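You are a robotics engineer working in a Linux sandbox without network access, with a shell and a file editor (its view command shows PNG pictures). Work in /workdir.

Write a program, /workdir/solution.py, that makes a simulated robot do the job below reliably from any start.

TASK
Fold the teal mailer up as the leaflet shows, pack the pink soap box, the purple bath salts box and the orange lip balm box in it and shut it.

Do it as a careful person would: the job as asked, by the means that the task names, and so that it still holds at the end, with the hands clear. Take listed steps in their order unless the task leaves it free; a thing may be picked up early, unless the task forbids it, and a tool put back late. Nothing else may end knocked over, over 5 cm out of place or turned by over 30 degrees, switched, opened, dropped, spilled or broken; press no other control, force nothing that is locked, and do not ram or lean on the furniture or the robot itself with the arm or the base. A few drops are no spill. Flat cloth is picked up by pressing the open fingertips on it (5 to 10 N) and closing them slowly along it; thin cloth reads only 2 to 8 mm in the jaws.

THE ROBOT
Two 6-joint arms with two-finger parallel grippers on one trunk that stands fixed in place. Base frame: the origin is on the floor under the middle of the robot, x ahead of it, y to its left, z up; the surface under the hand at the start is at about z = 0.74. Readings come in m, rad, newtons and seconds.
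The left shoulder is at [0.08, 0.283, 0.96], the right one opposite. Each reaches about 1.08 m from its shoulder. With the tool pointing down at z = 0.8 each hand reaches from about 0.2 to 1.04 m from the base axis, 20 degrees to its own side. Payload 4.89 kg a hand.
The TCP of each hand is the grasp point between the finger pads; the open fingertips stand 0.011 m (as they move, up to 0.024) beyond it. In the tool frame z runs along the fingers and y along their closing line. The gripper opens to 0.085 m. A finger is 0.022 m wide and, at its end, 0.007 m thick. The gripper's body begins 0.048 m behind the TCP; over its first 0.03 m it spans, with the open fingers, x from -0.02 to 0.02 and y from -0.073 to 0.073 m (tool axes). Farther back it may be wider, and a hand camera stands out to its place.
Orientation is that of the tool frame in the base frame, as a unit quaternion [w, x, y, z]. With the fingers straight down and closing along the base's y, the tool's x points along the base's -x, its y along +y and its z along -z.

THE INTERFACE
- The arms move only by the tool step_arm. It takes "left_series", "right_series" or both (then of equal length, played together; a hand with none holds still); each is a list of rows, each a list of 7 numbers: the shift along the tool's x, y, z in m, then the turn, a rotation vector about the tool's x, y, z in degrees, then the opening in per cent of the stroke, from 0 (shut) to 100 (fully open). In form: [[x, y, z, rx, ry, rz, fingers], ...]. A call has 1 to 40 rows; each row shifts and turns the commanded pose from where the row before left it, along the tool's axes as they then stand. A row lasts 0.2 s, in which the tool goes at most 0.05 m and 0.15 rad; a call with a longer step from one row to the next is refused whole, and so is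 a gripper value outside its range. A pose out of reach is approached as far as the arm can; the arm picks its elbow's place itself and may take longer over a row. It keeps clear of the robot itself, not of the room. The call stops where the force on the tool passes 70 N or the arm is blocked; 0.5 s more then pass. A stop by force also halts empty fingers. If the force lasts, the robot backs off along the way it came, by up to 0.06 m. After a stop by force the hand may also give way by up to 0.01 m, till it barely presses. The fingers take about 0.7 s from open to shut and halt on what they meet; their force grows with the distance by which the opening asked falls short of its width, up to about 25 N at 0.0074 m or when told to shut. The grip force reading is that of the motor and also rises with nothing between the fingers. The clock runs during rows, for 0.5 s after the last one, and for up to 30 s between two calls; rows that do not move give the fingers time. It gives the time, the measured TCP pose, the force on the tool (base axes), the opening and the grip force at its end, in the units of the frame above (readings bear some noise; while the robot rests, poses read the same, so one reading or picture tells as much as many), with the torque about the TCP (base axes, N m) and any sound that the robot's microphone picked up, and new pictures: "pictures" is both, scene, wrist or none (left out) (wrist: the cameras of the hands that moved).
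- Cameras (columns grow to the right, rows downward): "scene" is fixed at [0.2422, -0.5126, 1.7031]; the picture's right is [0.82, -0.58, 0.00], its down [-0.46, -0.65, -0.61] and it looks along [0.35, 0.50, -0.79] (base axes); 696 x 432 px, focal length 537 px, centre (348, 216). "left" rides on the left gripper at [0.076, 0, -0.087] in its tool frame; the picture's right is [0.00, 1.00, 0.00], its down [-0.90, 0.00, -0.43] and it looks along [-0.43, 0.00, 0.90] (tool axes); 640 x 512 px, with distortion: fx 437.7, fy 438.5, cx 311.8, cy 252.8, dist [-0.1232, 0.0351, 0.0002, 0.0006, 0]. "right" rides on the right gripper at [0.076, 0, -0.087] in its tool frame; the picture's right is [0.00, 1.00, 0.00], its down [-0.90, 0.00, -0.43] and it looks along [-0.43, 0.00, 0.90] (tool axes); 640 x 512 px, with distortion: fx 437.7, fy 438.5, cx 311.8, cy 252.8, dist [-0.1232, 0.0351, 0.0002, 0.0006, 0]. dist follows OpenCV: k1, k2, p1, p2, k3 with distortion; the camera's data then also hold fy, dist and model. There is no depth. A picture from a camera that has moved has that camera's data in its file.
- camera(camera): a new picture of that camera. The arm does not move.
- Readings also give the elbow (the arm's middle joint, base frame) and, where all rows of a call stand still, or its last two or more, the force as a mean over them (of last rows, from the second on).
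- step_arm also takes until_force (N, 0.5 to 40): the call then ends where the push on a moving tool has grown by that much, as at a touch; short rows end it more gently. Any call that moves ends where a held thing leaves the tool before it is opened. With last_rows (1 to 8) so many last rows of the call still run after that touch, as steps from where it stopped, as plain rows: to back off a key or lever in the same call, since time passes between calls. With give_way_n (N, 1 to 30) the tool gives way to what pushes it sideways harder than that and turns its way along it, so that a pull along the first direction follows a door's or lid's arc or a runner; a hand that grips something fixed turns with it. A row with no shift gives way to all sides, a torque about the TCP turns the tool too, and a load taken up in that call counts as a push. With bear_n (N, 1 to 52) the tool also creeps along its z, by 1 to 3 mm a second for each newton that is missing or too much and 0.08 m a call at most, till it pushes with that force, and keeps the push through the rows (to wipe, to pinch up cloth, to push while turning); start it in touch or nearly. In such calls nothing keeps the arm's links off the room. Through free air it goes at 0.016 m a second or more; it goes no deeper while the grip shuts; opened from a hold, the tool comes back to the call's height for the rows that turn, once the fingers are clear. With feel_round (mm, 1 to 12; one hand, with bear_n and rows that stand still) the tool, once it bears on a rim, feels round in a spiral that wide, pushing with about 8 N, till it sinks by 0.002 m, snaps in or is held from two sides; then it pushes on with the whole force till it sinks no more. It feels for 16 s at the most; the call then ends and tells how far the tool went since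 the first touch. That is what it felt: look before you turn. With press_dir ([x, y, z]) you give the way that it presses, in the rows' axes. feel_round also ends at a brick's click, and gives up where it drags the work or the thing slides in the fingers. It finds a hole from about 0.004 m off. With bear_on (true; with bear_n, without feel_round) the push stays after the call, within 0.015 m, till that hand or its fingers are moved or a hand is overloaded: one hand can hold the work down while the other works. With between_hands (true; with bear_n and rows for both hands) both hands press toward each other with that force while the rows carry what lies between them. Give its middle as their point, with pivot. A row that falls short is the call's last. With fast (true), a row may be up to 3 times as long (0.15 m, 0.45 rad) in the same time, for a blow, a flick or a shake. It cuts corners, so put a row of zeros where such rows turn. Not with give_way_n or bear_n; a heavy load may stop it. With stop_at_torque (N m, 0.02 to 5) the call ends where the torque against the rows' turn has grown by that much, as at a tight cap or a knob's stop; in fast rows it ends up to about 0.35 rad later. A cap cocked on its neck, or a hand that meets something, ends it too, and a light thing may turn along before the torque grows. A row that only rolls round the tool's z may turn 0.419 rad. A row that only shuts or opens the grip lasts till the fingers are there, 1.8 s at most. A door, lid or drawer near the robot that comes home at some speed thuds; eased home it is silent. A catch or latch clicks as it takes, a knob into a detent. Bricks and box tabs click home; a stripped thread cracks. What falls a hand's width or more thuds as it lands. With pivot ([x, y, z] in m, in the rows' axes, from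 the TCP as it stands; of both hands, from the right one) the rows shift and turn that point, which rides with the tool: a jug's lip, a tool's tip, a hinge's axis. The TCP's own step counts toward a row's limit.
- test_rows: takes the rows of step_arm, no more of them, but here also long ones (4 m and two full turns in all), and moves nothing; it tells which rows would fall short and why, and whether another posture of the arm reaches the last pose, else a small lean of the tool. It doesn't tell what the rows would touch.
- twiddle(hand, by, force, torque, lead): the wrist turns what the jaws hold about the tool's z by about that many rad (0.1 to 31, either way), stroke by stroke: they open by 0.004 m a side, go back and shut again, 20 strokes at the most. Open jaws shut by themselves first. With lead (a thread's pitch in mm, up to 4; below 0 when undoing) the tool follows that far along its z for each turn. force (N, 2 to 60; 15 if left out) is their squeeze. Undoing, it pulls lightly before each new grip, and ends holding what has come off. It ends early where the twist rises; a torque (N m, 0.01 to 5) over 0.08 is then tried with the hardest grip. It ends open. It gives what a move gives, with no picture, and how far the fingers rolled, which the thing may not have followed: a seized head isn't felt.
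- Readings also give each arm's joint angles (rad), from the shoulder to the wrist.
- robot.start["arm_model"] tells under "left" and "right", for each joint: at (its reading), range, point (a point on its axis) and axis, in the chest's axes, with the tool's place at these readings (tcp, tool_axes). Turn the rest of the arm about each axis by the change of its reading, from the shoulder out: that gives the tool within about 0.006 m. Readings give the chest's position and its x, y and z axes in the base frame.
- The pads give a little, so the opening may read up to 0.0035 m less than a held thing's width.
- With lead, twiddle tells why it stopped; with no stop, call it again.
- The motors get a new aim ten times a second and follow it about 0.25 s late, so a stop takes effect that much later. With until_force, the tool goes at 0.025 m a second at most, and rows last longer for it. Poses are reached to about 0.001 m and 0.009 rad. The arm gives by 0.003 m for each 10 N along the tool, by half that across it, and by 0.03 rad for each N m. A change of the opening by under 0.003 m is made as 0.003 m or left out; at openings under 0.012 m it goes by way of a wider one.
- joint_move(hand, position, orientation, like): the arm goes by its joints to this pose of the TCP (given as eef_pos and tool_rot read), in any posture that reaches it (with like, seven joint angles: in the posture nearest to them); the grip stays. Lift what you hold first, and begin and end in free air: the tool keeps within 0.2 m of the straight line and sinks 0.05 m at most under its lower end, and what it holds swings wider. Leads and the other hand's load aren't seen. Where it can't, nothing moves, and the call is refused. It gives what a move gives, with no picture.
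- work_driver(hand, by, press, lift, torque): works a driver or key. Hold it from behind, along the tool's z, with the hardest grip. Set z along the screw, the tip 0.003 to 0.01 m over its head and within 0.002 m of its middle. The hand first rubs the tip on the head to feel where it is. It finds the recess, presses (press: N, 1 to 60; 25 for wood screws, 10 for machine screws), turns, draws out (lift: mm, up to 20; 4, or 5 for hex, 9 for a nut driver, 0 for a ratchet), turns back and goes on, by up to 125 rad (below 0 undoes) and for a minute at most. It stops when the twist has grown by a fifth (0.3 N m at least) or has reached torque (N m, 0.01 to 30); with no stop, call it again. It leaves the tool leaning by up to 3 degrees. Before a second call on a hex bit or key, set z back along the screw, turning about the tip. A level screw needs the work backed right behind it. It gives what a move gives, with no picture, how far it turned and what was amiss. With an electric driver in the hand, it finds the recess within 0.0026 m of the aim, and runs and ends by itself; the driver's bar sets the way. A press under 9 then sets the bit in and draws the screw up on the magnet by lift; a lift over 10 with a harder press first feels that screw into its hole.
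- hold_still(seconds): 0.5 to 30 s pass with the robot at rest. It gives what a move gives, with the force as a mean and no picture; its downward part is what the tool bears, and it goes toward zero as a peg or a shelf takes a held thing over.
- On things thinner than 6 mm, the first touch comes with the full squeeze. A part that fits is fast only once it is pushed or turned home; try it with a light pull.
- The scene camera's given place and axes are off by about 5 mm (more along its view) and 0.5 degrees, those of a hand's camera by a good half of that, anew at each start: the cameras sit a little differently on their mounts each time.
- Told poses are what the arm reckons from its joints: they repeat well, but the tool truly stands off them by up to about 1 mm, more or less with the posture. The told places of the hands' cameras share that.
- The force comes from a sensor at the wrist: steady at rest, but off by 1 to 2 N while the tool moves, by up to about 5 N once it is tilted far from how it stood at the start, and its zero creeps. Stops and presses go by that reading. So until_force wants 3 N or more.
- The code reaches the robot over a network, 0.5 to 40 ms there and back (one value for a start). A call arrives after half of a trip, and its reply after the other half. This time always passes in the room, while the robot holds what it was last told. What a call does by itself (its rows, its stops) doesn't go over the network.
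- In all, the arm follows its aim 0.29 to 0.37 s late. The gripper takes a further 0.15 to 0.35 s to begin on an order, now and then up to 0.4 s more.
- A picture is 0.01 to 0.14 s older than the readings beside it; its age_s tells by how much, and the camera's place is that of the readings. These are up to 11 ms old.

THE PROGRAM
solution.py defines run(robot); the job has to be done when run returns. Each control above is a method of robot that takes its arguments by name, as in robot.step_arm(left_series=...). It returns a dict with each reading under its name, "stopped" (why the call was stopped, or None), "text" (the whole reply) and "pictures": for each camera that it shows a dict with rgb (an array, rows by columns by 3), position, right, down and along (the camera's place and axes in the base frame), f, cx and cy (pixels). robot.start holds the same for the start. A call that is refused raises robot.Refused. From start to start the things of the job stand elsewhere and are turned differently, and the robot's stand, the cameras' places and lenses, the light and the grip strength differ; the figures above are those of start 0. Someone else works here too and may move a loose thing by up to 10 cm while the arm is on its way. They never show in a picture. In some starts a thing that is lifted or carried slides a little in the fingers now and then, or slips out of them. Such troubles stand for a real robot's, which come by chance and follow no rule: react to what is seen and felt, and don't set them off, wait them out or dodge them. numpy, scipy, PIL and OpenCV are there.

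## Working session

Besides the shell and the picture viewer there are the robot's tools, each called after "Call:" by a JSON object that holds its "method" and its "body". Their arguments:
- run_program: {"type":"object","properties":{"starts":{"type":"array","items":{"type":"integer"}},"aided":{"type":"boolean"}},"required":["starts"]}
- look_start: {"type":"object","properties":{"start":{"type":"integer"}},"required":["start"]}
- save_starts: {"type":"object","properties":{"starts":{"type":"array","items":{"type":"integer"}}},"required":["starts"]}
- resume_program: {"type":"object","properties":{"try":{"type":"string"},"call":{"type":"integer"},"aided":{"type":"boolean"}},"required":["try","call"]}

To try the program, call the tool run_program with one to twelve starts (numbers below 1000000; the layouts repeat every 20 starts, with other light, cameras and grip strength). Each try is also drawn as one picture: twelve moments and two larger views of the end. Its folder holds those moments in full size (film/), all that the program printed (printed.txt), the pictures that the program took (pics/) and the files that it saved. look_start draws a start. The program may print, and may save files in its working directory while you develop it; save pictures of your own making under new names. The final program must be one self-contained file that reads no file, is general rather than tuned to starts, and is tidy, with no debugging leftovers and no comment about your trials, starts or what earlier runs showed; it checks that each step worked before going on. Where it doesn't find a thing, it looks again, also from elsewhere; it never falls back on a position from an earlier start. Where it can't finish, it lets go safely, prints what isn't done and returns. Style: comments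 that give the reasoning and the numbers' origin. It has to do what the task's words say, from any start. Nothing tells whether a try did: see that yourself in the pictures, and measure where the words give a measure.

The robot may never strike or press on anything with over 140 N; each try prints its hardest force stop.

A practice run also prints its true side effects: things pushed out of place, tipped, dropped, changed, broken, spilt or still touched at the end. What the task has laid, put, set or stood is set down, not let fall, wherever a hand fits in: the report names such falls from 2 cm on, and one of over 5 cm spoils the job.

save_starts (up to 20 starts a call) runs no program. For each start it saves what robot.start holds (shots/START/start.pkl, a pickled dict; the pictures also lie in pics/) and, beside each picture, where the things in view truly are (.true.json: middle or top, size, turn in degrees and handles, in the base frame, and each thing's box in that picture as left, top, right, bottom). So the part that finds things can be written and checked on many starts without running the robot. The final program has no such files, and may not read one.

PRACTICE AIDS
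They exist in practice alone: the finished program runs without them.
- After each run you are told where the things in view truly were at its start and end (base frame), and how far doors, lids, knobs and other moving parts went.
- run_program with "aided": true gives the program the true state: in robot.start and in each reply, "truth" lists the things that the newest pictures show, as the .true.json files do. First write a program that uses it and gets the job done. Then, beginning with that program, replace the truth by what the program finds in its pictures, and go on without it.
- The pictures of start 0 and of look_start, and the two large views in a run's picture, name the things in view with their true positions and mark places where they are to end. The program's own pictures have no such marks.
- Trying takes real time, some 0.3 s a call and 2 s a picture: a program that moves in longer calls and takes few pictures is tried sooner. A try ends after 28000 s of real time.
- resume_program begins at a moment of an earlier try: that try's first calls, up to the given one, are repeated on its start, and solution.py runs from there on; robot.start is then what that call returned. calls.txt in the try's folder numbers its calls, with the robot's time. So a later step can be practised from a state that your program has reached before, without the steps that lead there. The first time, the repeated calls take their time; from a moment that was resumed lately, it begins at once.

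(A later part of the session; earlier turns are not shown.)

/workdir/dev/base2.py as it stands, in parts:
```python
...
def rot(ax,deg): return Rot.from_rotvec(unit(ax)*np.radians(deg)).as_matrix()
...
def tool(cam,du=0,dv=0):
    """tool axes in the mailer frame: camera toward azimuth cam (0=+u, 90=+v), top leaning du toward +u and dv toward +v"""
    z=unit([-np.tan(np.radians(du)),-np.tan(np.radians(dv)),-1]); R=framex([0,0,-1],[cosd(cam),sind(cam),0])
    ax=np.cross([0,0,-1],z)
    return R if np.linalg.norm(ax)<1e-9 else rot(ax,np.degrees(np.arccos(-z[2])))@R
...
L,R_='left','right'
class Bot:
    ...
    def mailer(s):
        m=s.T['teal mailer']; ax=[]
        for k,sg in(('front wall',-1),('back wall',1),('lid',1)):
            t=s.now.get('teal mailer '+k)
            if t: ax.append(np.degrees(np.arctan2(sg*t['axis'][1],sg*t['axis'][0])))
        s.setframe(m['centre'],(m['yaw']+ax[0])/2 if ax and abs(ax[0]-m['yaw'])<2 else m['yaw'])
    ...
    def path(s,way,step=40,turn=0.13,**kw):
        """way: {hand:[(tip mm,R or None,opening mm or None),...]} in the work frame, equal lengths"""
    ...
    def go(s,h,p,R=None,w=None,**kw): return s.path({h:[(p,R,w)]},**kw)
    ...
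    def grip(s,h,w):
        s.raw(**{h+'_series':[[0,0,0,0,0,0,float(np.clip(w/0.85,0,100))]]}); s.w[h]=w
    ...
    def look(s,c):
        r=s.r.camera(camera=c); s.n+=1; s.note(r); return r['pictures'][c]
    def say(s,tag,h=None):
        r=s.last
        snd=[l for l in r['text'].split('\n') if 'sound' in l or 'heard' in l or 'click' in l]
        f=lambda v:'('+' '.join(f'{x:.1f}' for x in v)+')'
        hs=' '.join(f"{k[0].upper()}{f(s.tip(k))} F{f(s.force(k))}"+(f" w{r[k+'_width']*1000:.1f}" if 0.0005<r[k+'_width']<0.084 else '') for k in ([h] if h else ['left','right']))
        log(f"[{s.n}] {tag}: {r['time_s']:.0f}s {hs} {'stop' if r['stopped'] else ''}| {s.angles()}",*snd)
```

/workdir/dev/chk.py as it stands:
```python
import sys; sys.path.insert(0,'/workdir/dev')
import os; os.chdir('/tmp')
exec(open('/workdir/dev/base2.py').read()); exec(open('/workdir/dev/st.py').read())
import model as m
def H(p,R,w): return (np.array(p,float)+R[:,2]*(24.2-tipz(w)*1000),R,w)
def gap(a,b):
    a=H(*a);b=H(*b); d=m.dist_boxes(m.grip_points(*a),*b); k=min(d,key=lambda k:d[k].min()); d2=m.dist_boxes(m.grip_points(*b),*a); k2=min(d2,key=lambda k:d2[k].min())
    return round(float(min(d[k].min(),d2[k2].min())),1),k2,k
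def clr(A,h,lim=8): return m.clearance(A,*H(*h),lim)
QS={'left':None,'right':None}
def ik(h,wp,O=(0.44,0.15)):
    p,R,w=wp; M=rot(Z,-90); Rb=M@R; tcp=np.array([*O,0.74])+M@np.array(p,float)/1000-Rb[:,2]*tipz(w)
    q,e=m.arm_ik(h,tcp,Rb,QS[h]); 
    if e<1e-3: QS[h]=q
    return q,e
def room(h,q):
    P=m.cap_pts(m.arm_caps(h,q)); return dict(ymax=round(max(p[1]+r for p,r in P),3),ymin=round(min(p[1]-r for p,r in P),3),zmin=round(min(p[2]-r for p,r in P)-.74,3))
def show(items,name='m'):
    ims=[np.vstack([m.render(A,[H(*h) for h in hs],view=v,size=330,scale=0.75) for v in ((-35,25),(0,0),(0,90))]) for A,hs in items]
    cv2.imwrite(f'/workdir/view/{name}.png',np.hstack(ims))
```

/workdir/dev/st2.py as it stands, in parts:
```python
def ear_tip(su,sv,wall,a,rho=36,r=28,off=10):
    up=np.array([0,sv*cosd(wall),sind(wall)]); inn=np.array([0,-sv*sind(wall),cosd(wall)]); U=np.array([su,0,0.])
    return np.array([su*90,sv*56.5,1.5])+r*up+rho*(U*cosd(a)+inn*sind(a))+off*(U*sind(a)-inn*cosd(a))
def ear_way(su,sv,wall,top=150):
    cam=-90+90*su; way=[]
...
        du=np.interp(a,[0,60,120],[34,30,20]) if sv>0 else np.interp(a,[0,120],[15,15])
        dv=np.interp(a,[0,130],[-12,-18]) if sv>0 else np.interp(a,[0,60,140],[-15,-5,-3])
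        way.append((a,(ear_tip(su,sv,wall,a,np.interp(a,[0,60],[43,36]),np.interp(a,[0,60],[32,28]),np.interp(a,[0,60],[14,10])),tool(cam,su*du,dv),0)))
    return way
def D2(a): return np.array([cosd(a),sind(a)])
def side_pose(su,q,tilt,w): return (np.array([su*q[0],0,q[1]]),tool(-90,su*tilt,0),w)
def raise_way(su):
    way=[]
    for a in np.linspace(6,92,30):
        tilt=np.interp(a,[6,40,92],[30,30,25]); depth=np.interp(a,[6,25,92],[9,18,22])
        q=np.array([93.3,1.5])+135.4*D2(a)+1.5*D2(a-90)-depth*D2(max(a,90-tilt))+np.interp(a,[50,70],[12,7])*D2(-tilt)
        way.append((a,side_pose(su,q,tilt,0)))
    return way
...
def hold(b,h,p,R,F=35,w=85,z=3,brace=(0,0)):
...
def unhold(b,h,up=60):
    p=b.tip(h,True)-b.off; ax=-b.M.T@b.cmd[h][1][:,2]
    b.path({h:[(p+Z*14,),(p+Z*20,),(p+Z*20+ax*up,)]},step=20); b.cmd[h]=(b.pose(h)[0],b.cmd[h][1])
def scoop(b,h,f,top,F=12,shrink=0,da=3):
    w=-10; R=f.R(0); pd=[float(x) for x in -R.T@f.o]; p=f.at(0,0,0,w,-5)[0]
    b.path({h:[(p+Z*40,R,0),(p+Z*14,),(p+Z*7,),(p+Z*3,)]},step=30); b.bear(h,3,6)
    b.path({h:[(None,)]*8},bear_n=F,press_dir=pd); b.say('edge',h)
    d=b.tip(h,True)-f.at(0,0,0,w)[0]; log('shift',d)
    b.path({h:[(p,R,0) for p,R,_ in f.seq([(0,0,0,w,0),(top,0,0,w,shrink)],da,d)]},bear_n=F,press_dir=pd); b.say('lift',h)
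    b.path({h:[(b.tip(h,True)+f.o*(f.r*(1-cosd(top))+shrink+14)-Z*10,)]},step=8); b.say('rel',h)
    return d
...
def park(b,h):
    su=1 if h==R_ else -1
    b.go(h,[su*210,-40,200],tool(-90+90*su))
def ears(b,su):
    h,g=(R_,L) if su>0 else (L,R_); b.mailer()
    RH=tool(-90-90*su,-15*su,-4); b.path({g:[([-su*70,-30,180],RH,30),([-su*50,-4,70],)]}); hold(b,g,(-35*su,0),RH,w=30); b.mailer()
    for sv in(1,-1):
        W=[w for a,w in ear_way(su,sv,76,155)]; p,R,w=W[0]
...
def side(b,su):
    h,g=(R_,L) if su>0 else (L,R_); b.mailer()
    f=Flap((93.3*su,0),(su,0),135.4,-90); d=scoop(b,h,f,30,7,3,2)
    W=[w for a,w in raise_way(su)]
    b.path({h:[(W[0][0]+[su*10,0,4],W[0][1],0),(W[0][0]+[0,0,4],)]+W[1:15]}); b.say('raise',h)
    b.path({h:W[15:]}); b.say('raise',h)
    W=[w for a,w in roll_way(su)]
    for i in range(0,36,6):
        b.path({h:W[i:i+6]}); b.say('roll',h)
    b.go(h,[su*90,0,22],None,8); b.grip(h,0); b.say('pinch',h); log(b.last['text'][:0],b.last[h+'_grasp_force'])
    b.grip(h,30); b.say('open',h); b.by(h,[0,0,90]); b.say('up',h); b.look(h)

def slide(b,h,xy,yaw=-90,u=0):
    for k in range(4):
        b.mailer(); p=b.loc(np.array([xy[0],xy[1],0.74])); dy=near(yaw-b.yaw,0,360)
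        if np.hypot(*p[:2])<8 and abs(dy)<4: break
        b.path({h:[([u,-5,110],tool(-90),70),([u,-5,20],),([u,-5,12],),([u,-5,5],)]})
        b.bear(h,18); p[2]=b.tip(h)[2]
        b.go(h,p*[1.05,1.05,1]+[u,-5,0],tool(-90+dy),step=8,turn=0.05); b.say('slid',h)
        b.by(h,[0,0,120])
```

Call:
{"method": "resume_program", "body": {"try": "026_start19", "call": 68, "aided": true}}

```text
start 19: the program crashed; ended at 190 s after 22 calls; force stops 0; side effects: gift is still touched; picture: runs/027_start19/film.png
truly, at the start (base frame, m): teal mailer middle [0.442, 0.231, 0.741], turned -87.0 degrees; pink soap box middle [0.66, 0.445, 0.75], turned 78.0 degrees; teal mailer inside top [0.446, 0.232, 0.743], turned -87.0 degrees; purple bath salts box middle [0.641, 0.035, 0.749], turned -85.0 degrees; orange lip balm box middle [0.652, -0.165, 0.749], turned -42.0 degrees; teal mailer left lid wing middle [0.613, 0.347, 0.741], turned to 0.0 degrees (shut 90.0, open 0.0); teal mailer left back ear middle [0.523, 0.351, 0.741], turned to 0.0 degrees (shut 90.0, open 0.0); teal mailer right lid wing middle [0.625, 0.136, 0.741], turned to 0.0 degrees (shut 90.0, open 0.0); teal mailer right inner wall middle [0.454, 0.034, 0.741], turned to 0.0 degrees (shut 90.0, open 0.0); teal mailer right back ear middle [0.536, 0.121, 0.741], turned to 0.0 degrees (shut 90.0, open 0.0); teal mailer right wall top middle [0.452, 0.07, 0.741], turned to 0.0 degrees (shut 90.0, open 0.0); teal mailer left wall top middle [0.433, 0.393, 0.741], turned to 0.0 degrees (shut 90.0, open 0.0); teal mailer left inner wall middle [0.431, 0.428, 0.741], turned to 0.0 degrees (shut 90.0, open 0.0); teal mailer left outer wall middle [0.435, 0.357, 0.741], turned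 to -0.0 degrees (shut 90.0, open 0.0); teal mailer lid middle [0.619, 0.241, 0.741], turned to -0.0 degrees (shut 90.0, open 0.0); mailer leaflet middle [0.877, -0.288, 0.873], turned -89.0 degrees
truly, at the end (base frame, m): teal mailer middle [0.444, 0.112, 0.741], turned -91.0 degrees; pink soap box middle [0.66, 0.445, 0.75], turned 78.0 degrees; teal mailer inside top [0.448, 0.112, 0.743], turned -91.0 degrees; purple bath salts box middle [0.64, -0.08, 0.749], turned 0.0 degrees; orange lip balm box middle [0.652, -0.165, 0.749], turned -42.0 degrees; teal mailer front wall middle [0.381, 0.113, 0.773], turned to 78.6 degrees (shut 90.0, open 0.0); teal mailer left front ear middle [0.382, 0.228, 0.772], turned to -1.2 degrees (shut 90.0, open 0.0); teal mailer back wall middle [0.516, 0.111, 0.771], turned to 62.9 degrees (shut 90.0, open 0.0); teal mailer right outer wall middle [0.443, -0.014, 0.742], turned to 0.5 degrees (shut 90.0, open 0.0); teal mailer right front ear middle [0.38, -0.002, 0.772], turned to -1.2 degrees (shut 90.0, open 0.0); teal mailer left wall top middle [0.446, 0.274, 0.742], turned to -0.1 degrees (shut 90.0, open 0.0); teal mailer left inner wall middle [0.446, 0.309, 0.742], turned to -0.1 degrees (shut 90.0, open 0.0); teal mailer right back ear middle [0.514, -0.004, 0.769], turned to -1.2 degrees (shut 90.0, open 0.0); teal mailer left outer wall middle [0.446, 0.238, 0.742], turned to 0.1 degrees (shut 90.0, open 0.0); teal mailer right wall top middle [0.442, -0.05, 0.742], turned to -0.4 degrees (shut 90.0, open 0.0); teal mailer left back ear middle [0.494, 0.207, 0.78], turned to 76.5 degrees (shut 90.0, open 0.0)
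truly, parts that move: teal mailer left lid wing turns from 90 (shut) to 0 (open) degrees: 0 at the start, 0 to 92.2 on the way, 50.8 at the end; teal mailer left back ear turns from 90 (shut) to 0 (open) degrees: 0 at the start, -1.3 to 135.3 on the way, 76.5 at the end; teal mailer right lid wing turns from 90 (shut) to 0 (open) degrees: 0 at the start, 0 to 0.1 on the way, 0.1 at the end; teal mailer right inner wall turns from 90 (shut) to 0 (open) degrees: 0 at the start, 0 to 0.4 on the way, 0.3 at the end; teal mailer right back ear turns from 90 (shut) to 0 (open) degrees: 0 at the start, -2.8 to 0.1 on the way, -1.2 at the end; teal mailer right wall top turns from 90 (shut) to 0 (open) degrees: 0 at the start, -0.4 to 0 on the way, -0.4 at the end; teal mailer left wall top turns from 90 (shut) to 0 (open) degrees: 0 at the start, -0.1 to 0 on the way, -0.1 at the end; teal mailer left inner wall turns from 90 (shut) to 0 (open) degrees: 0 at the start, -0.1 to 0 on the way, -0.1 at the end
Traceback (most recent call last):
  File "solution.py", line 285, in run
    park(b,L); b.go(R_,[200,0,130]); slide(b,R_,(.44,.11)); ears(b,-1); unhold(b,R_,120); park(b,L); park(b,R_); ears(b,1); side(b,1)
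                                                            ~~~~^^^^^^
  File "solution.py", line 261, in ears
    b.path({h:[([su*175,sv*20,70],R,0),([su*172,p[1],45],),(p+[su*30,0,6],)]+W[:13]},step=15); dwell(b,3); b.say('ear',h)
    ~~~~~~^^^^^^^^^^^^^^^^^^^^^^^^^^^^^^^^^^^^^^^^^^^^^^^^^^^^^^^^^^^^^^^^^^^^^^^^^^^^^^^^^^^
  File "solution.py", line 87, in path
    log('STOP',s.n,s.last['stopped'],short); raise RuntimeError('stop')
                                             ^^^^^^^^^^^^^^^^^^^^^^^^^^
RuntimeError: stop
```

```bash
/workdir/dev/L
```

```text
[6] slid: 159s R(44.6 -0.3 1.8) F(-6.2 -0.7 15.8) w71.7 | M(34 6 1) y-0 F=79 B=73 lid=4
left-the-tool 7 stopped in row 2 (right hand): the held 
[11] slid: 165s R(6.9 -5.7 2.1) F(-5.3 0.8 16.2) w71.7 | M(4 -1 1) y-1 F=79 B=72 lid=4
left-the-tool 12 stopped in row 3 (right hand): the held 
[18] hold: 176s R(34.9 -4.2 3.9) F(1.5 -5.7 34.3) w33.3 | M(0 0 1) y-0 F=79 B=72 lid=4
[20] ear: 187s L(-63.5 38.1 34.5) F(-1.4 -1.7 0.5) | M(2 3 1) y-2 F=79 B=63 lid=2 LBe=135 Lw=92
[21] ear: 188s L(-156.1 24.3 96.2) F(0.2 -1.2 -0.5) | M(2 3 1) y-2 F=79 B=63 LBe=76 Lw=51
STOP 22 None ["left hand out of reach, approached as far as the arm can: row 7 (row 7: the arm would meet the robot's body; short by 0.006 m and 0.0 rad)"]
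```

```bash
cd /workdir; python3 - <<'E'
import json,glob
for s in (6,9,18,5):
    for f in glob.glob(f'shots/{s}/pics/*.true.json'):
        j=json.load(open(f))
        for t in (j if isinstance(j,list) else j.get('things',j.get('truth'))):
            if 'shirt' in t['name'] or 'leaf' in t['name']: print(s,{k:v for k,v in t.items() if k!='box'})
E
cat > /tmp/c1.py <<'E'
exec(open('/workdir/dev/chk.py').read()); exec(open('/workdir/dev/st2.py').read())
def sc(A,wp):
    c=clr(A,wp,30); o=[x for x in c if not(x[2]=='LBe' and x[1][:3] in('pad','fol') and x[1][:4]!='fol2') and x[2] not in('Lo','Lt','Li','table','base')]
    return o[0] if o else (30,)
for a in (-15,0,30,60,90,120,155):
  for du in (20,30,40,48):
    print(a,du,[(dv,min(sc(dict(F=78,B=B,lid=4,tuck=15,LBe=max(a,0)),(ear_tip(-1,1,77,a,40,28),tool(-180,-du,dv),0)) for B in(70,77,84))) for dv in (-25,-12,0)])
E
python3 /tmp/c1.py
```

```text
6 {'name': 'small folded green t-shirt', 'centre': [0.703, -0.353, 0.771], 'size': [0.189, 0.229, 0.021], 'yaw': -89.0, 'tilt': 0, 'foot_top_z': [0.761, 0.782]}
6 {'name': 'small folded blue t-shirt', 'centre': [0.701, -0.35, 0.75], 'size': [0.189, 0.229, 0.021], 'yaw': -91.0, 'tilt': 0, 'foot_top_z': [0.738, 0.762]}
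6 {'name': 'small folded green t-shirt', 'centre': [0.703, -0.353, 0.771], 'size': [0.189, 0.229, 0.021], 'yaw': -89.0, 'tilt': 0, 'foot_top_z': [0.761, 0.782]}
6 {'name': 'small folded blue t-shirt', 'centre': [0.701, -0.35, 0.75], 'size': [0.189, 0.229, 0.021], 'yaw': -91.0, 'tilt': 0, 'foot_top_z': [0.738, 0.762]}
6 {'name': 'small folded green t-shirt', 'centre': [0.703, -0.353, 0.771], 'size': [0.189, 0.229, 0.021], 'yaw': -89.0, 'tilt': 0, 'foot_top_z': [0.761, 0.782]}
6 {'name': 'small folded blue t-shirt', 'centre': [0.701, -0.35, 0.75], 'size': [0.189, 0.229, 0.021], 'yaw': -91.0, 'tilt': 0, 'foot_top_z': [0.738, 0.762]}
9 {'name': 'small folded green t-shirt', 'centre': [0.703, -0.403, 0.771], 'size': [0.189, 0.229, 0.021], 'yaw': -89.0, 'tilt': 0, 'foot_top_z': [0.761, 0.782]}
9 {'name': 'small folded green t-shirt', 'centre': [0.703, -0.403, 0.771], 'size': [0.189, 0.229, 0.021], 'yaw': -89.0, 'tilt': 0, 'foot_top_z': [0.761, 0.782]}
9 {'name': 'small folded green t-shirt', 'centre': [0.703, -0.403, 0.771], 'size': [0.189, 0.229, 0.021], 'yaw': -89.0, 'tilt': 0, 'foot_top_z': [0.761, 0.782]}
18 {'name': 'small folded green t-shirt', 'centre': [0.603, -0.403, 0.771], 'size': [0.189, 0.229, 0.021], 'yaw': -89.0, 'tilt': 0, 'foot_top_z': [0.761, 0.782]}
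18 {'name': 'small folded blue t-shirt', 'centre': [0.601, -0.4, 0.75], 'size': [0.189, 0.229, 0.021], 'yaw': -91.0, 'tilt': 0, 'foot_top_z': [0.738, 0.762]}
18 {'name': 'mailer leaflet', 'centre': [0.94, -0.279, 0.873], 'size': [0.42, 0.193, 0.265], 'yaw': -90.0, 'tilt': 0, 'foot_top_z': [0.74, 1.005]}
18 {'name': 'small folded green t-shirt', 'centre': [0.603, -0.403, 0.771], 'size': [0.189, 0.229, 0.021], 'yaw': -89.0, 'tilt': 0, 'foot_top_z': [0.761, 0.782]}
18 {'name': 'small folded blue t-shirt', 'centre': [0.601, -0.4, 0.75], 'size': [0.189, 0.229, 0.021], 'yaw': -91.0, 'tilt': 0, 'foot_top_z': [0.738, 0.762]}
18 {'name': 'mailer leaflet', 'centre': [0.94, -0.279, 0.873], 'size': [0.42, 0.193, 0.265], 'yaw': -90.0, 'tilt': 0, 'foot_top_z': [0.74, 1.005]}
18 {'name': 'small folded green t-shirt', 'centre': [0.603, -0.403, 0.771], 'size': [0.189, 0.229, 0.021], 'yaw': -89.0, 'tilt': 0, 'foot_top_z': [0.761, 0.782]}
18 {'name': 'small folded blue t-shirt', 'centre': [0.601, -0.4, 0.75], 'size': [0.189, 0.229, 0.021], 'yaw': -91.0, 'tilt': 0, 'foot_top_z': [0.738, 0.762]}
18 {'name': 'mailer leaflet', 'centre': [0.94, -0.279, 0.873], 'size': [0.42, 0.193, 0.265], 'yaw': -90.0, 'tilt': 0, 'foot_top_z': [0.74, 1.005]}
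5 {'name': 'mailer leaflet', 'centre': [0.743, -0.278, 0.873], 'size': [0.42, 0.193, 0.265], 'yaw': -88.0, 'tilt': 0, 'foot_top_z': [0.74, 1.005]}
5 {'name': 'mailer leaflet', 'centre': [0.743, -0.278, 0.873], 'size': [0.42, 0.193, 0.265], 'yaw': -88.0, 'tilt': 0, 'foot_top_z': [0.74, 1.005]}
5 {'name': 'mailer leaflet', 'centre': [0.743, -0.278, 0.873], 'size': [0.42, 0.193, 0.265], 'yaw': -88.0, 'tilt': 0, 'foot_top_z': [0.74, 1.005]}
-15 20 [(-25, (-1.3, 'fol2-', 'LBe')), (-12, (-11.2, 'conn', 'Lw')), (0, (-13.4, 'conn', 'Lw'))]
-15 30 [(-25, (-0.4, 'fol2-', 'LBe')), (-12, (-8.2, 'conn', 'Lw')), (0, (-7.9, 'conn', 'Lw'))]
-15 40 [(-25, (0.5, 'fol2-', 'LBe')), (-12, (4.5, 'fol2-', 'LBe')), (0, (7.4, 'fol2-', 'LBe'))]
-15 48 [(-25, (1.9, 'fol2-', 'LBe')), (-12, (5.5, 'fol2-', 'LBe')), (0, (7.8, 'fol2-', 'LBe'))]
0 20 [(-25, (3.8, 'coup+', 'Lw')), (-12, (-3.2, 'conn', 'Lw')), (0, (-12.2, 'conn', 'Lw'))]
0 30 [(-25, (8.4, 'fol2-', 'LBe')), (-12, (-3.7, 'conn', 'Lw')), (0, (-4.5, 'conn', 'Lw'))]
0 40 [(-25, (8.4, 'fol2-', 'LBe')), (-12, (7.7, 'fol2-', 'LBe')), (0, (10.0, 'fol2-', 'LBe'))]
0 48 [(-25, (8.8, 'fol2-', 'LBe')), (-12, (8.8, 'fol2-', 'LBe')), (0, (10.8, 'fol2-', 'LBe'))]
30 20 [(-25, (2.1, 'coup+', 'Lw')), (-12, (3.3, 'coup+', 'Lw')), (0, (-4.3, 'conn', 'Lw'))]
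30 30 [(-25, (9.2, 'fol2-', 'LBe')), (-12, (10.6, 'fol2-', 'LBe')), (0, (-4.1, 'conn', 'Lw'))]
30 40 [(-25, (10.7, 'fol2-', 'LBe')), (-12, (12.1, 'fol2-', 'LBe')), (0, (12.7, 'fol2-', 'LBe'))]
30 48 [(-25, (12.8, 'fol2-', 'LBe')), (-12, (14.2, 'fol2-', 'LBe')), (0, (14.9, 'fol2-', 'LBe'))]
60 20 [(-25, (8.9, 'coup+', 'Lw')), (-12, (-7.1, 'coup+', 'Lw')), (0, (-5.8, 'coup+', 'Lw'))]
60 30 [(-25, (12.6, 'coup+', 'Lw')), (-12, (5.6, 'coup+', 'Lw')), (0, (6.4, 'coup+', 'Lw'))]
60 40 [(-25, (17.7, 'fol2-', 'LBe')), (-12, (17.9, 'coup+', 'Lw')), (0, (14.2, 'conn', 'Lw'))]
60 48 [(-25, (20.7, 'fol2-', 'LBe')), (-12, (21.7, 'fol2-', 'LBe')), (0, (21.9, 'fol2-', 'LBe'))]
90 20 [(-25, (16.9, 'fol2+', 'LBe')), (-12, (-3.7, 'coup+', 'Lw')), (0, (-7.7, 'coup+', 'Lw'))]
90 30 [(-25, (15.9, 'coup+', 'Lw')), (-12, (-4.0, 'coup+', 'Lw')), (0, (-7.9, 'coup+', 'Lw'))]
90 40 [(-25, (16.1, 'coup+', 'Lw')), (-12, (2.3, 'coup+', 'Lw')), (0, (3.3, 'coup+', 'Lw'))]
90 48 [(-25, (18.3, 'coup+', 'Lw')), (-12, (12.6, 'coup+', 'Lw')), (0, (11.4, 'coup+', 'Lw'))]
120 20 [(-25, (16.6, 'coup+', 'Lw')), (-12, (-4.0, 'coup+', 'Lw')), (0, (-7.9, 'coup+', 'Lw'))]
120 30 [(-25, (13.0, 'coup+', 'Lw')), (-12, (-5.0, 'coup+', 'Lw')), (0, (-7.9, 'coup+', 'Lw'))]
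120 40 [(-25, (10.1, 'coup+', 'Lw')), (-12, (-6.2, 'coup+', 'Lw')), (0, (-7.9, 'coup+', 'Lw'))]
120 48 [(-25, (7.9, 'coup+', 'Lw')), (-12, (-3.3, 'coup+', 'Lw')), (0, (-3.8, 'coup+', 'Lw'))]
155 20 [(-25, (3.5, 'coup+', 'Lw')), (-12, (-7.9, 'coup+', 'lid')), (0, (-10.5, 'body', 'Lw'))]
155 30 [(-25, (0.1, 'coup+', 'Lw')), (-12, (-7.9, 'drv+', 'Lw')), (0, (-10.8, 'body', 'Lw'))]
155 40 [(-25, (-3.7, 'coup+', 'Lw')), (-12, (-7.9, 'coup+', 'Lw')), (0, (-9.7, 'body', 'Lw'))]
155 48 [(-25, (-6.8, 'coup+', 'Lw')), (-12, (-8.4, 'drv+', 'Lw')), (0, (-8.0, 'coup+', 'Lw'))]
```

```bash
cd /workdir; cat > /tmp/c1.py <<'E'
exec(open('/workdir/dev/chk.py').read()); exec(open('/workdir/dev/st2.py').read())
hold_=((40,0,6),tool(0,18,-6),30)
def sc(a,wp):
    o=[(gap(wp,hold_)[0]/2,'hand')]
    for B,l in((72,0),(83,5)):
        c=clr(dict(F=79,B=B,lid=l,tuck=15,LBe=max(a,0)),wp,30); o+=[x for x in c if not(x[2]=='LBe' and x[1][:3] in('pad','fol')) and not(x[1] in('pad+','pad-','fol+','fol-','any') and x[2] in('Lo','Lt','Li','table','base','B'))]
    return min(o)
for a,dus in ((-15,(40,46)),(30,(36,44)),(60,(28,36,44)),(100,(10,20,30,40)),(142,(0,10,20,30))):
  res=[(sc(a,(ear_tip(-1,1,77,a,40,30),tool(cam,-du,dv),0)),cam,du,dv) for cam in(-180,-150,-120,-90) for du in dus for dv in (-36,-27,-18,-9,0)]
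  for cam in(-180,-150,-120,-90): print(a,sorted([r for r in res if r[1]==cam],reverse=True)[:3])
E
time python3 /tmp/c1.py
```

```text
-15 [((12.6, 'link-', 'LBe'), -180, 46, 0), ((9.8, 'link-', 'LBe'), -180, 46, -9), ((9.4, 'conn', 'Lw'), -180, 40, 0)]
-15 [((12.6, 'link-', 'LBe'), -150, 46, 0), ((10.0, 'link-', 'LBe'), -150, 46, -9), ((10.0, 'conn', 'Lw'), -150, 40, 0)]
-15 [((7.4, 'link-', 'LBe'), -120, 46, -18), ((7.1, 'link-', 'LBe'), -120, 40, -18), ((6.8, 'coup-', 'Lw'), -120, 46, -9)]
-15 [((5.5, 'link-', 'LBe'), -90, 46, -36), ((5.3, 'coup-', 'Lw'), -90, 40, -36), ((2.6, 'coup-', 'Lw'), -90, 46, -9)]
30 [((19.6, 'link-', 'LBe'), -180, 44, 0), ((19.3, 'link-', 'LBe'), -180, 44, -9), ((18.1, 'link-', 'LBe'), -180, 44, -18)]
30 [((19.2, 'link-', 'LBe'), -150, 44, 0), ((18.9, 'link-', 'LBe'), -150, 44, -9), ((18.0, 'link-', 'LBe'), -150, 44, -18)]
30 [((19.1, 'link-', 'LBe'), -120, 44, 0), ((18.6, 'link-', 'LBe'), -120, 44, -9), ((18.0, 'link-', 'LBe'), -120, 44, -18)]
30 [((17.5, 'coup-', 'Lw'), -90, 44, -18), ((17.0, 'link-', 'LBe'), -90, 44, -27), ((16.0, 'link-', 'LBe'), -90, 44, -36)]
60 [((23.0, 'link-', 'LBe'), -180, 44, -27), ((21.8, 'link-', 'LBe'), -180, 44, -36), ((21.2, 'coup+', 'Lw'), -180, 44, -18)]
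60 [((22.6, 'link-', 'LBe'), -150, 44, -18), ((22.6, 'link-', 'LBe'), -150, 44, -27), ((22.2, 'conn', 'Lw'), -150, 44, -9)]
60 [((22.6, 'link-', 'LBe'), -120, 44, -18), ((22.2, 'link-', 'LBe'), -120, 44, -27), ((21.7, 'link-', 'LBe'), -120, 44, -36)]
60 [((22.9, 'link-', 'LBe'), -90, 44, -18), ((22.8, 'coup-', 'Lw'), -90, 44, -9), ((22.6, 'link-', 'LBe'), -90, 44, -27)]
100 [((19.3, 'coup-', 'LFe'), -180, 10, -27), ((19.0, 'coup-', 'LFe'), -180, 30, -27), ((18.3, 'coup-', 'LFe'), -180, 20, -27)]
100 [((23.4, 'coup-', 'LFe'), -150, 40, -27), ((23.1, 'coup+', 'Lw'), -150, 30, -27), ((22.2, 'coup-', 'F'), -150, 20, -27)]
100 [((29.6, 'link-', 'LBe'), -120, 40, -36), ((29.4, 'link-', 'LBe'), -120, 40, -27), ((26.4, 'link-', 'LBe'), -120, 30, -36)]
100 [((56.15, 'hand'), -90, 40, -27), ((53.95, 'hand'), -90, 40, -36), ((26.7, 'link-', 'LBe'), -90, 30, -27)]
142 [((16.6, 'coup+', 'Lw'), -180, 10, -27), ((14.15, 'hand'), -180, 0, -27), ((14.0, 'coup+', 'Lw'), -180, 20, -27)]
142 [((17.5, 'coup+', 'Lw'), -150, 10, -27), ((15.25, 'hand'), -150, 0, -27), ((14.8, 'coup+', 'Lw'), -150, 20, -27)]
142 [((22.1, 'link+', 'LBe'), -120, 20, -27), ((19.6, 'cam', 'LFe'), -120, 30, -27), ((18.35, 'hand'), -120, 10, -36)]
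142 [((23.35, 'hand'), -90, 20, -36), ((23.2, 'link-', 'LBe'), -90, 20, -27), ((22.8, 'conn', 'Lw'), -90, 30, -27)]
real	0m8.253s
user	0m8.416s
sys	0m0.032s
```

```bash
cd /workdir; python3 - <<'E'
s=open('dev/st2.py').read()
a=s.index('def ear_way'); b=s.index('def D2')
s=s[:a]+'''def ear_way(su,sv,wall,top=150):
    way=[]; K=[-15,30,60,100,142]
    for a in list(np.linspace(-15,top,13))+[110,70]:
        if sv>0: cam,du,dv=[np.interp(a,K,k) for k in([90,75,60,40,30],[44,44,40,32,20],[0,-9,-20,-28,-28])]
        else: cam,du,dv=90,15,np.interp(a,[0,60,140],[-15,-5,-3])
        way.append((a,(ear_tip(su,sv,wall,a,np.interp(a,[0,60],[42,37]),30,np.interp(a,[0,60],[13,10])),tool(-90+su*cam,su*du,dv),0)))
    return way
'''+s[b:]
s=s.replace("b.path({h:[([su*175,sv*20,70],R,0),([su*172,p[1],45],),(p+[su*30,0,6],)]+W[:13]},step=15)","b.path({h:[([su*175,sv*20,70],R,0),([su*170,p[1],45],)]+W[:13]},step=15)")
s=s.replace("([u,-5,110],tool(-90),70)","([u,-15,110],tool(-90,0,-12),70)").replace("tool(-90+dy),step=8","rot(Z,dy)@tool(-90,0,-12),step=8")
s=s.replace("RH=tool(-90-90*su,-15*su,-4)","RH=tool(-90-90*su,-18*su,-6)").replace("hold(b,g,(-35*su,0)","hold(b,g,(-38*su,2)").replace("ear_way(su,sv,76,155)","ear_way(su,sv,77,146)")
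s=s.replace("[6,40,92],[30,30,25]","[6,40,92],[25,25,25]")
open('dev/st2.py','w').write(s)
E
cat > dev/e.py <<'E'
def run(robot):
    b=Bot(robot); b.look('scene'); b.mailer()
    b.go(L,[-200,100,270]); park(b,L); b.say('parked'); b.go(R_,[200,-20,130],tool(-90,0,-12)); b.say('x'); slide(b,R_,(.44,.07)); ears(b,-1); unhold(b,R_,120); park(b,L); park(b,R_); ears(b,1); side(b,1)
E
cat dev/base2.py dev/st.py dev/st2.py dev/e.py > solution.py
```

```text
(no output)
```

Call:
{"method": "resume_program", "body": {"try": "026_start19", "call": 68, "aided": true}}

```text
start 19: the program crashed; ended at 194 s after 23 calls; force stops 0; side effects: gift is still touched; picture: runs/028_start19/film.png
truly, at the start (base frame, m): teal mailer middle [0.442, 0.231, 0.741], turned -87.0 degrees; pink soap box middle [0.66, 0.445, 0.75], turned 78.0 degrees; teal mailer inside top [0.446, 0.232, 0.743], turned -87.0 degrees; purple bath salts box middle [0.641, 0.035, 0.749], turned -85.0 degrees; orange lip balm box middle [0.652, -0.165, 0.749], turned -42.0 degrees; teal mailer left lid wing middle [0.613, 0.347, 0.741], turned to 0.0 degrees (shut 90.0, open 0.0); teal mailer left back ear middle [0.523, 0.351, 0.741], turned to 0.0 degrees (shut 90.0, open 0.0); teal mailer right lid wing middle [0.625, 0.136, 0.741], turned to 0.0 degrees (shut 90.0, open 0.0); teal mailer right inner wall middle [0.454, 0.034, 0.741], turned to 0.0 degrees (shut 90.0, open 0.0); teal mailer right back ear middle [0.536, 0.121, 0.741], turned to 0.0 degrees (shut 90.0, open 0.0); teal mailer right wall top middle [0.452, 0.07, 0.741], turned to 0.0 degrees (shut 90.0, open 0.0); teal mailer left wall top middle [0.433, 0.393, 0.741], turned to 0.0 degrees (shut 90.0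, open 0.0); teal mailer left inner wall middle [0.431, 0.428, 0.741], turned to 0.0 degrees (shut 90.0, open 0.0); teal mailer left outer wall middle [0.435, 0.357, 0.741], turned to -0.0 degrees (shut 90.0, open 0.0); teal mailer lid middle [0.619, 0.241, 0.741], turned to -0.0 degrees (shut 90.0, open 0.0); mailer leaflet middle [0.877, -0.288, 0.873], turned -89.0 degrees
truly, at the end (base frame, m): teal mailer middle [0.444, 0.075, 0.741], turned -88.0 degrees; pink soap box middle [0.66, 0.445, 0.75], turned 78.0 degrees; teal mailer inside top [0.448, 0.075, 0.743], turned -88.0 degrees; purple bath salts box middle [0.64, -0.08, 0.749], turned 0.0 degrees; orange lip balm box middle [0.652, -0.165, 0.749], turned -42.0 degrees; teal mailer front wall middle [0.38, 0.072, 0.773], turned to 76.2 degrees (shut 90.0, open 0.0); teal mailer left front ear middle [0.375, 0.187, 0.772], turned to -1.2 degrees (shut 90.0, open 0.0); teal mailer right outer wall middle [0.448, -0.051, 0.742], turned to 0.0 degrees (shut 90.0, open 0.0); teal mailer back wall middle [0.511, 0.077, 0.772], turned to 70.5 degrees (shut 90.0, open 0.0); teal mailer right front ear middle [0.384, -0.043, 0.772], turned to -1.2 degrees (shut 90.0, open 0.0); teal mailer right back ear middle [0.515, -0.038, 0.771], turned to -1.2 degrees (shut 90.0, open 0.0); teal mailer left wall top middle [0.438, 0.236, 0.742], turned to -0.1 degrees (shut 90.0, open 0.0); teal mailer left inner wall middle [0.436, 0.272, 0.742], turned to -0.1 degrees (shut 90.0, open 0.0); teal mailer left outer wall middle [0.439, 0.201, 0.742], turned to 0.1 degrees (shut 90.0, open 0.0); teal mailer right wall top middle [0.45, -0.087, 0.742], turned to -0.4 degrees (shut 90.0, open 0.0); teal mailer lid middle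 [0.537, 0.078, 0.856], turned to 3.2 degrees (shut 90.0, open 0.0)
truly, parts that move: teal mailer left lid wing turns from 90 (shut) to 0 (open) degrees: 0 at the start, 0 to 0.1 on the way, 0.1 at the end; teal mailer left back ear turns from 90 (shut) to 0 (open) degrees: 0 at the start, -1.3 to 138.6 on the way, 78.3 at the end; teal mailer right lid wing turns from 90 (shut) to 0 (open) degrees: 0 at the start, 0 to 0.1 on the way, 0.1 at the end; teal mailer right inner wall turns from 90 (shut) to 0 (open) degrees: 0 at the start, 0 to 0.3 on the way, 0.3 at the end; teal mailer right back ear turns from 90 (shut) to 0 (open) degrees: 0 at the start, -1.3 to 0 on the way, -1.2 at the end; teal mailer right wall top turns from 90 (shut) to 0 (open) degrees: 0 at the start, -0.4 to 0 on the way, -0.4 at the end; teal mailer left wall top turns from 90 (shut) to 0 (open) degrees: 0 at the start, -0.1 to 0 on the way, -0.1 at the end; teal mailer left inner wall turns from 90 (shut) to 0 (open) degrees: 0 at the start, -0.1 to 0 on the way, -0.1 at the end
Traceback (most recent call last):
  File "solution.py", line 285, in run
    b.go(L,[-200,100,270]); park(b,L); b.say('parked'); b.go(R_,[200,-20,130],tool(-90,0,-12)); b.say('x'); slide(b,R_,(.44,.07)); ears(b,-1); unhold(b,R_,120); park(b,L); park(b,R_); ears(b,1); side(b,1)
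                                                                                                                                   ~~~~^^^^^^
  File "solution.py", line 261, in ears
    b.path({h:[([su*175,sv*20,70],R,0),([su*170,p[1],45],)]+W[:13]},step=15); dwell(b,3); b.say('ear',h)
    ~~~~~~^^^^^^^^^^^^^^^^^^^^^^^^^^^^^^^^^^^^^^^^^^^^^^^^^^^^^^^^^^^^^^^^^^
  File "solution.py", line 87, in path
    log('STOP',s.n,s.last['stopped'],short); raise RuntimeError('stop')
                                             ^^^^^^^^^^^^^^^^^^^^^^^^^^
RuntimeError: stop
```

```bash
/workdir/dev/L
```

```text
[3] parked: 150s L(-210.3 -39.2 201.3) F(0.4 -0.4 0.3) w50.4 R(199.4 6.4 68.5) F(0.7 -0.4 -0.3) | M(0 0 2) y-0 F=79 B=77 lid=4
[4] x: 153s L(-210.3 -39.0 201.4) F(-0.0 -0.4 0.2) w50.4 R(200.0 -19.5 130.6) F(1.1 0.5 -1.6) | M(0 0 2) y-0 lid=4
[7] slid: 160s R(86.6 -2.9 3.8) F(-4.4 -2.1 16.6) w72.0 | M(68 5 1) y1 F=78 B=71 lid=3
left-the-tool 8 stopped in row 3 (right hand): the held 
[12] slid: 167s R(12.4 -7.6 3.8) F(-4.2 -0.9 15.4) w72.0 | M(8 -1 1) y-1 F=78 B=71 lid=3
left-the-tool 13 stopped in row 3 (right hand): the held 
[19] hold: 178s R(37.7 -1.6 3.8) F(-0.2 -4.0 33.5) w33.6 | M(0 2 1) y-0 F=76 B=71 lid=3
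[21] ear: 189s L(-66.1 32.9 36.4) F(-0.2 -1.7 0.5) | M(0 1 1) y-0 F=76 B=74 lid=3 LBe=138
[22] ear: 191s L(-156.4 22.6 98.5) F(0.3 -1.8 -0.9) | M(0 1 1) y-0 F=76 B=70 LBe=78
STOP 23 None ["left hand out of reach, approached as far as the arm can: row 10 (row 10: the arm would meet the robot's body; short by 0.01 m and 0.0 rad)"]
```

```bash
cd /workdir; python3 - <<'E'
s=open('dev/st2.py').read()
s=s.replace("else: cam,du,dv=90,15,np.interp(a,[0,60,140],[-15,-5,-3])","else: cam,du,dv=90,np.interp(a,[0,60],[8,15]),0")
s=s.replace("np.linspace(-15,top,13)","np.linspace(-15 if sv>0 else -28,top,13)")
s=s.replace("b.path({h:[([su*175,sv*20,70],R,0),([su*170,p[1],45],)]+W[:13]},step=15)","b.path({h:([([su*175,20,70],R,0),([su*170,p[1],45],)] if sv>0 else [([su*135,-60,100],R,0),(p+Z*50,)])+W[:13]},step=15)")
s=s.replace("RH=tool(-90-90*su,-18*su,-6)","RH=tool(-90-90*su,-18*su,-2)").replace("hold(b,g,(-38*su,2),RH,w=30)","hold(b,g,(-38*su,0),RH,w=24)")
s=s.replace("def ears(b,su):\n    h,g=(R_,L) if su>0 else (L,R_); b.mailer()\n    RH","def ears(b,su,svs=(1,-1)):\n    h,g=(R_,L) if su>0 else (L,R_); b.mailer()\n    RH").replace("b.path({g:[([-su*70,-30,180],RH,30),([-su*50,-4,70],)]}); hold","\n    if len(svs)>1: b.path({g:[([-su*70,-30,180],RH,24),([-su*50,-4,70],)]}); hold").replace("; \n    if len","\n    if len").replace("for sv in(1,-1):","for sv in svs:")
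open('dev/st2.py','w').write(s)
E
cat > dev/e.py <<'E'
def run(robot):
    b=Bot(robot); b.look('scene'); b.mailer(); b.off=np.zeros(3)
    ears(b,-1,(-1,)); unhold(b,R_,120); park(b,L); park(b,R_); ears(b,1); side(b,1)
E
cat dev/base2.py dev/st.py dev/st2.py dev/e.py > solution.py; grep -n -A8 "^def ears" dev/st2.py; tail -4 runs/028_start19/calls.txt
```

```text
78:def ears(b,su,svs=(1,-1)):
79-    h,g=(R_,L) if su>0 else (L,R_); b.mailer()
80-    RH=tool(-90-90*su,-18*su,-2)
81-    if len(svs)>1: b.path({g:[([-su*70,-30,180],RH,24),([-su*50,-4,70],)]}); hold(b,g,(-38*su,0),RH,w=24); b.mailer()
82-    for sv in svs:
83-        W=[w for a,w in ear_way(su,sv,77,146)]; p,R,w=W[0]
84-        b.path({h:([([su*175,20,70],R,0),([su*170,p[1],45],)] if sv>0 else [([su*135,-60,100],R,0),(p+Z*50,)])+W[:13]},step=15); dwell(b,3); b.say('ear',h)
85-        b.path({h:W[13:]+[(W[-1][0]+[su*45,-sv*10,60],)]}); b.say('ear',h)
86-def side(b,su):
88 185.9 s step_arm
89 189.4 s hold_still
90 191.4 s step_arm
91 194.1 s step_arm
```

Call:
{"method": "resume_program", "body": {"try": "028_start19", "call": 90, "aided": true}}

```text
start 19: the program ran to its end; ended at 279 s after 36 calls; force stops 0; side effects: gift is still touched; picture: runs/029_start19/film.png
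truly, at the start (base frame, m): teal mailer middle [0.442, 0.231, 0.741], turned -87.0 degrees; pink soap box middle [0.66, 0.445, 0.75], turned 78.0 degrees; teal mailer inside top [0.446, 0.232, 0.743], turned -87.0 degrees; purple bath salts box middle [0.641, 0.035, 0.749], turned -85.0 degrees; orange lip balm box middle [0.652, -0.165, 0.749], turned -42.0 degrees; teal mailer left lid wing middle [0.613, 0.347, 0.741], turned to 0.0 degrees (shut 90.0, open 0.0); teal mailer left back ear middle [0.523, 0.351, 0.741], turned to 0.0 degrees (shut 90.0, open 0.0); teal mailer right lid wing middle [0.625, 0.136, 0.741], turned to 0.0 degrees (shut 90.0, open 0.0); teal mailer right inner wall middle [0.454, 0.034, 0.741], turned to 0.0 degrees (shut 90.0, open 0.0); teal mailer right back ear middle [0.536, 0.121, 0.741], turned to 0.0 degrees (shut 90.0, open 0.0); teal mailer right wall top middle [0.452, 0.07, 0.741], turned to 0.0 degrees (shut 90.0, open 0.0); teal mailer left wall top middle [0.433, 0.393, 0.741], turned to 0.0 degrees (shut 90.0, open 0.0); teal mailer left inner wall middle [0.431, 0.428, 0.741], turned to 0.0 degrees (shut 90.0, open 0.0); teal mailer left outer wall middle [0.435, 0.357, 0.741], turned to -0.0 degrees (shut 90.0, open 0.0); teal mailer lid middle [0.619, 0.241, 0.741], turned to -0.0 degrees (shut 90.0, open 0.0); mailer leaflet middle [0.877, -0.288, 0.873], turned -89.0 degrees
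truly, at the end (base frame, m): teal mailer middle [0.444, 0.075, 0.741], turned -88.0 degrees; pink soap box middle [0.66, 0.445, 0.75], turned 78.0 degrees; teal mailer inside top [0.448, 0.075, 0.743], turned -88.0 degrees; purple bath salts box middle [0.64, -0.08, 0.749], turned 0.0 degrees; orange lip balm box middle [0.652, -0.165, 0.749], turned -42.0 degrees; teal mailer left front ear middle [0.399, 0.166, 0.778], turned to 82.1 degrees (shut 90.0, open 0.0); teal mailer left back ear middle [0.485, 0.171, 0.779], turned to 78.3 degrees (shut 90.0, open 0.0); teal mailer front wall middle [0.378, 0.072, 0.772], turned to 73.2 degrees (shut 90.0, open 0.0); teal mailer back wall middle [0.512, 0.077, 0.772], turned to 68.6 degrees (shut 90.0, open 0.0); teal mailer left outer wall middle [0.439, 0.2, 0.742], turned to 0.1 degrees (shut 90.0, open 0.0); teal mailer right lid wing middle [0.545, -0.028, 0.854], turned to 0.1 degrees (shut 90.0, open 0.0); teal mailer right back ear middle [0.492, -0.019, 0.779], turned to 78.3 degrees (shut 90.0, open 0.0); teal mailer right front ear middle [0.405, -0.021, 0.778], turned to 80.9 degrees (shut 90.0, open 0.0); teal mailer left wall top middle [0.438, 0.236, 0.742], turned to -0.1 degrees (shut 90.0, open 0.0); teal mailer lid middle [0.541, 0.078, 0.854], turned to 3.1 degrees (shut 90.0, open 0.0); teal mailer right outer wall middle [0.448, -0.051, 0.742], turned to 0.0 degrees (shut 90.0, open 0.0)
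truly, parts that move: teal mailer left lid wing turns from 90 (shut) to 0 (open) degrees: 0 at the start, 0 to 0.1 on the way, 0.1 at the end; teal mailer left back ear turns from 90 (shut) to 0 (open) degrees: 0 at the start, -1.3 to 138.6 on the way, 78.3 at the end; teal mailer right lid wing turns from 90 (shut) to 0 (open) degrees: 0 at the start, 0 to 0.1 on the way, 0.1 at the end; teal mailer right inner wall turns from 90 (shut) to 0 (open) degrees: 0 at the start, 0 to 0.3 on the way, 0.3 at the end; teal mailer right back ear turns from 90 (shut) to 0 (open) degrees: 0 at the start, -1.3 to 138.7 on the way, 78.3 at the end; teal mailer right wall top turns from 90 (shut) to 0 (open) degrees: 0 at the start, -0.4 to 0 on the way, -0.4 at the end; teal mailer left wall top turns from 90 (shut) to 0 (open) degrees: 0 at the start, -0.1 to 0 on the way, -0.1 at the end; teal mailer left inner wall turns from 90 (shut) to 0 (open) degrees: 0 at the start, -0.1 to 0 on the way, -0.1 at the end
```

```bash
/workdir/dev/L
```

```text
[3] ear: 201s L(-65.0 -34.6 36.4) F(-0.7 -0.1 0.5) | M(0 0 1) y-0 F=74 B=70 lid=3 LFe=145 LBe=78
[4] ear: 202s L(-156.7 -23.0 97.5) F(0.1 -1.1 -0.8) | M(0 0 1) y-0 F=72 B=70 LFe=82 LBe=78
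OFF 5 right 14 ['head pan, tilt: [0.192, 0.915]']
[12] hold: 214s L(-37.6 -0.6 5.5) F(1.1 -3.9 34.7) w26.1 | M(0 0 1) y0 F=72 B=70 lid=3 LFe=82 LBe=78
[14] ear: 225s R(65.9 32.5 36.8) F(1.4 -0.7 -0.5) | M(0 0 1) y-0 F=72 B=73 lid=3 LFe=82 LBe=78 RBe=138
[15] ear: 228s R(156.4 24.3 97.9) F(0.5 -0.7 -0.9) | M(0 0 1) y-0 F=72 B=70 LFe=82 LBe=78 RBe=78
[17] ear: 237s R(65.1 -36.0 37.6) F(1.4 0.5 0.2) | M(0 0 1) y-0 F=73 B=70 lid=3 LFe=82 RFe=145 LBe=78 RBe=78
[18] ear: 238s R(156.8 -23.2 97.7) F(0.2 -0.4 -0.3) | M(0 0 1) y-0 F=72 B=70 LFe=82 RFe=82 LBe=78 RBe=78
[21] edge: 246s R(235.0 -1.5 -0.2) F(3.3 -0.5 4.6) | M(0 0 1) y-0 F=72 B=70 lid=3 LFe=82 RFe=82 LBe=78
shift [ 1.0201 -1.1873 -0.245 ]
[22] lift: 250s R(189.5 -1.1 64.1) F(0.1 0.7 -0.8) | M(0 0 1) y-0 F=72 B=70 LFe=82 RFe=82 LBe=78 RBe=78
[23] rel: 252s R(224.7 -1.1 54.6) F(-0.5 -0.3 0.3) | M(0 0 1) y-0 F=72 B=70 lid=3 LFe=82 LBe=78 RBe=78
[24] raise: 256s R(188.7 0.1 78.8) F(1.5 -0.2 -0.6) | M(0 0 1) y-0 F=72 B=70 LFe=82 RFe=82 LBe=78 RBe=78
[25] raise: 260s R(96.5 0.8 112.1) F(1.5 -0.6 -0.3) | M(0 0 1) y-0 F=72 B=70 lid=3 LFe=82 RFe=82 LBe=78 RBe=78
[26] roll: 262s R(90.6 0.5 102.6) F(1.0 -0.0 0.1) w30.0 | M(0 0 1) y-0 F=72 B=70 LFe=82 RFe=82 LBe=78 RBe=78
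[27] roll: 264s R(80.5 0.4 82.2) F(1.8 -0.3 0.8) w51.6 | M(0 0 1) y-0 F=72 B=70 LFe=82 RFe=82 LBe=78 RBe=78
[28] roll: 266s R(72.5 0.3 60.0) F(0.3 -0.6 -0.3) w57.6 | M(-1 0 1) y-0 F=72 B=70 LFe=82 RFe=82 LBe=78 RBe=78
[29] roll: 268s R(71.7 -0.3 42.7) F(0.6 0.1 0.1) w53.7 | M(-1 1 1) y-0 F=72 B=70 LFe=82 RFe=82 LBe=78 RBe=78
[30] roll: 270s R(77.9 -0.3 31.5) F(0.6 1.7 0.2) w38.4 | M(-1 1 1) y-0 F=72 B=70 LFe=82 RFe=81 LBe=78 RBe=78
[31] roll: 272s R(88.8 1.2 26.7) F(2.8 1.8 8.9) w18.0 | M(-1 1 1) y-0 F=76 B=71 LFe=82 RFe=80 LBe=78 RBe=76
[33] pinch: 275s R(89.6 1.2 28.2) F(1.6 2.6 14.3) | M(-1 1 1) y-0 F=75 B=70 LFe=82 RFe=88 LBe=78 RBe=86
 34.6
[34] open: 277s R(89.8 0.8 29.9) F(0.9 0.2 0.0) w30.0 | M(-1 1 1) y-0 F=73 B=69 LFe=82 RFe=81 LBe=78 RBe=78
[35] up: 278s R(90.0 1.0 112.9) F(-0.1 0.6 -1.7) w30.0 | M(-1 1 1) y-0 F=73 B=69 lid=3 LFe=82 RFe=81 LBe=78 RBe=78
```

```bash
cd /workdir; python3 - <<'E'
s=open('dev/st2.py').read()
s=s.replace("b.path({h:[(None,)]*8},bear_n=F,press_dir=pd); b.say('edge',h)","b.path({h:[(None,)]*8},bear_n=13,press_dir=pd); b.say('edge',h)")
s=s.replace("d=scoop(b,h,f,30,7,3,2)","d=scoop(b,h,f,32,8,3,2)")
s=s.replace("b.path({h:W[i:i+6]}); b.say('roll',h)","b.path({h:W[i:i+6]}); b.look(h); b.say('roll',h)")
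s=s.replace("b.grip(h,0); b.say('pinch',h)","b.grip(h,0); b.look('scene'); b.say('pinch',h)")
s=s.replace("def side(b,su):\n    h,g=(R_,L) if su>0 else (L,R_); b.mailer()","def side(b,su):\n    h,g=(R_,L) if su>0 else (L,R_); b.mailer(); b.go(h,[su*235,0,80],tool(-90),0); b.look(h)")
open('dev/st2.py','w').write(s)
E
cat > dev/e.py <<'E'
def run(robot):
    b=Bot(robot); b.look('scene'); b.mailer(); b.off=np.zeros(3)
    side(b,1)
E
cat dev/base2.py dev/st.py dev/st2.py dev/e.py > solution.py
```

```text
(no output)
```

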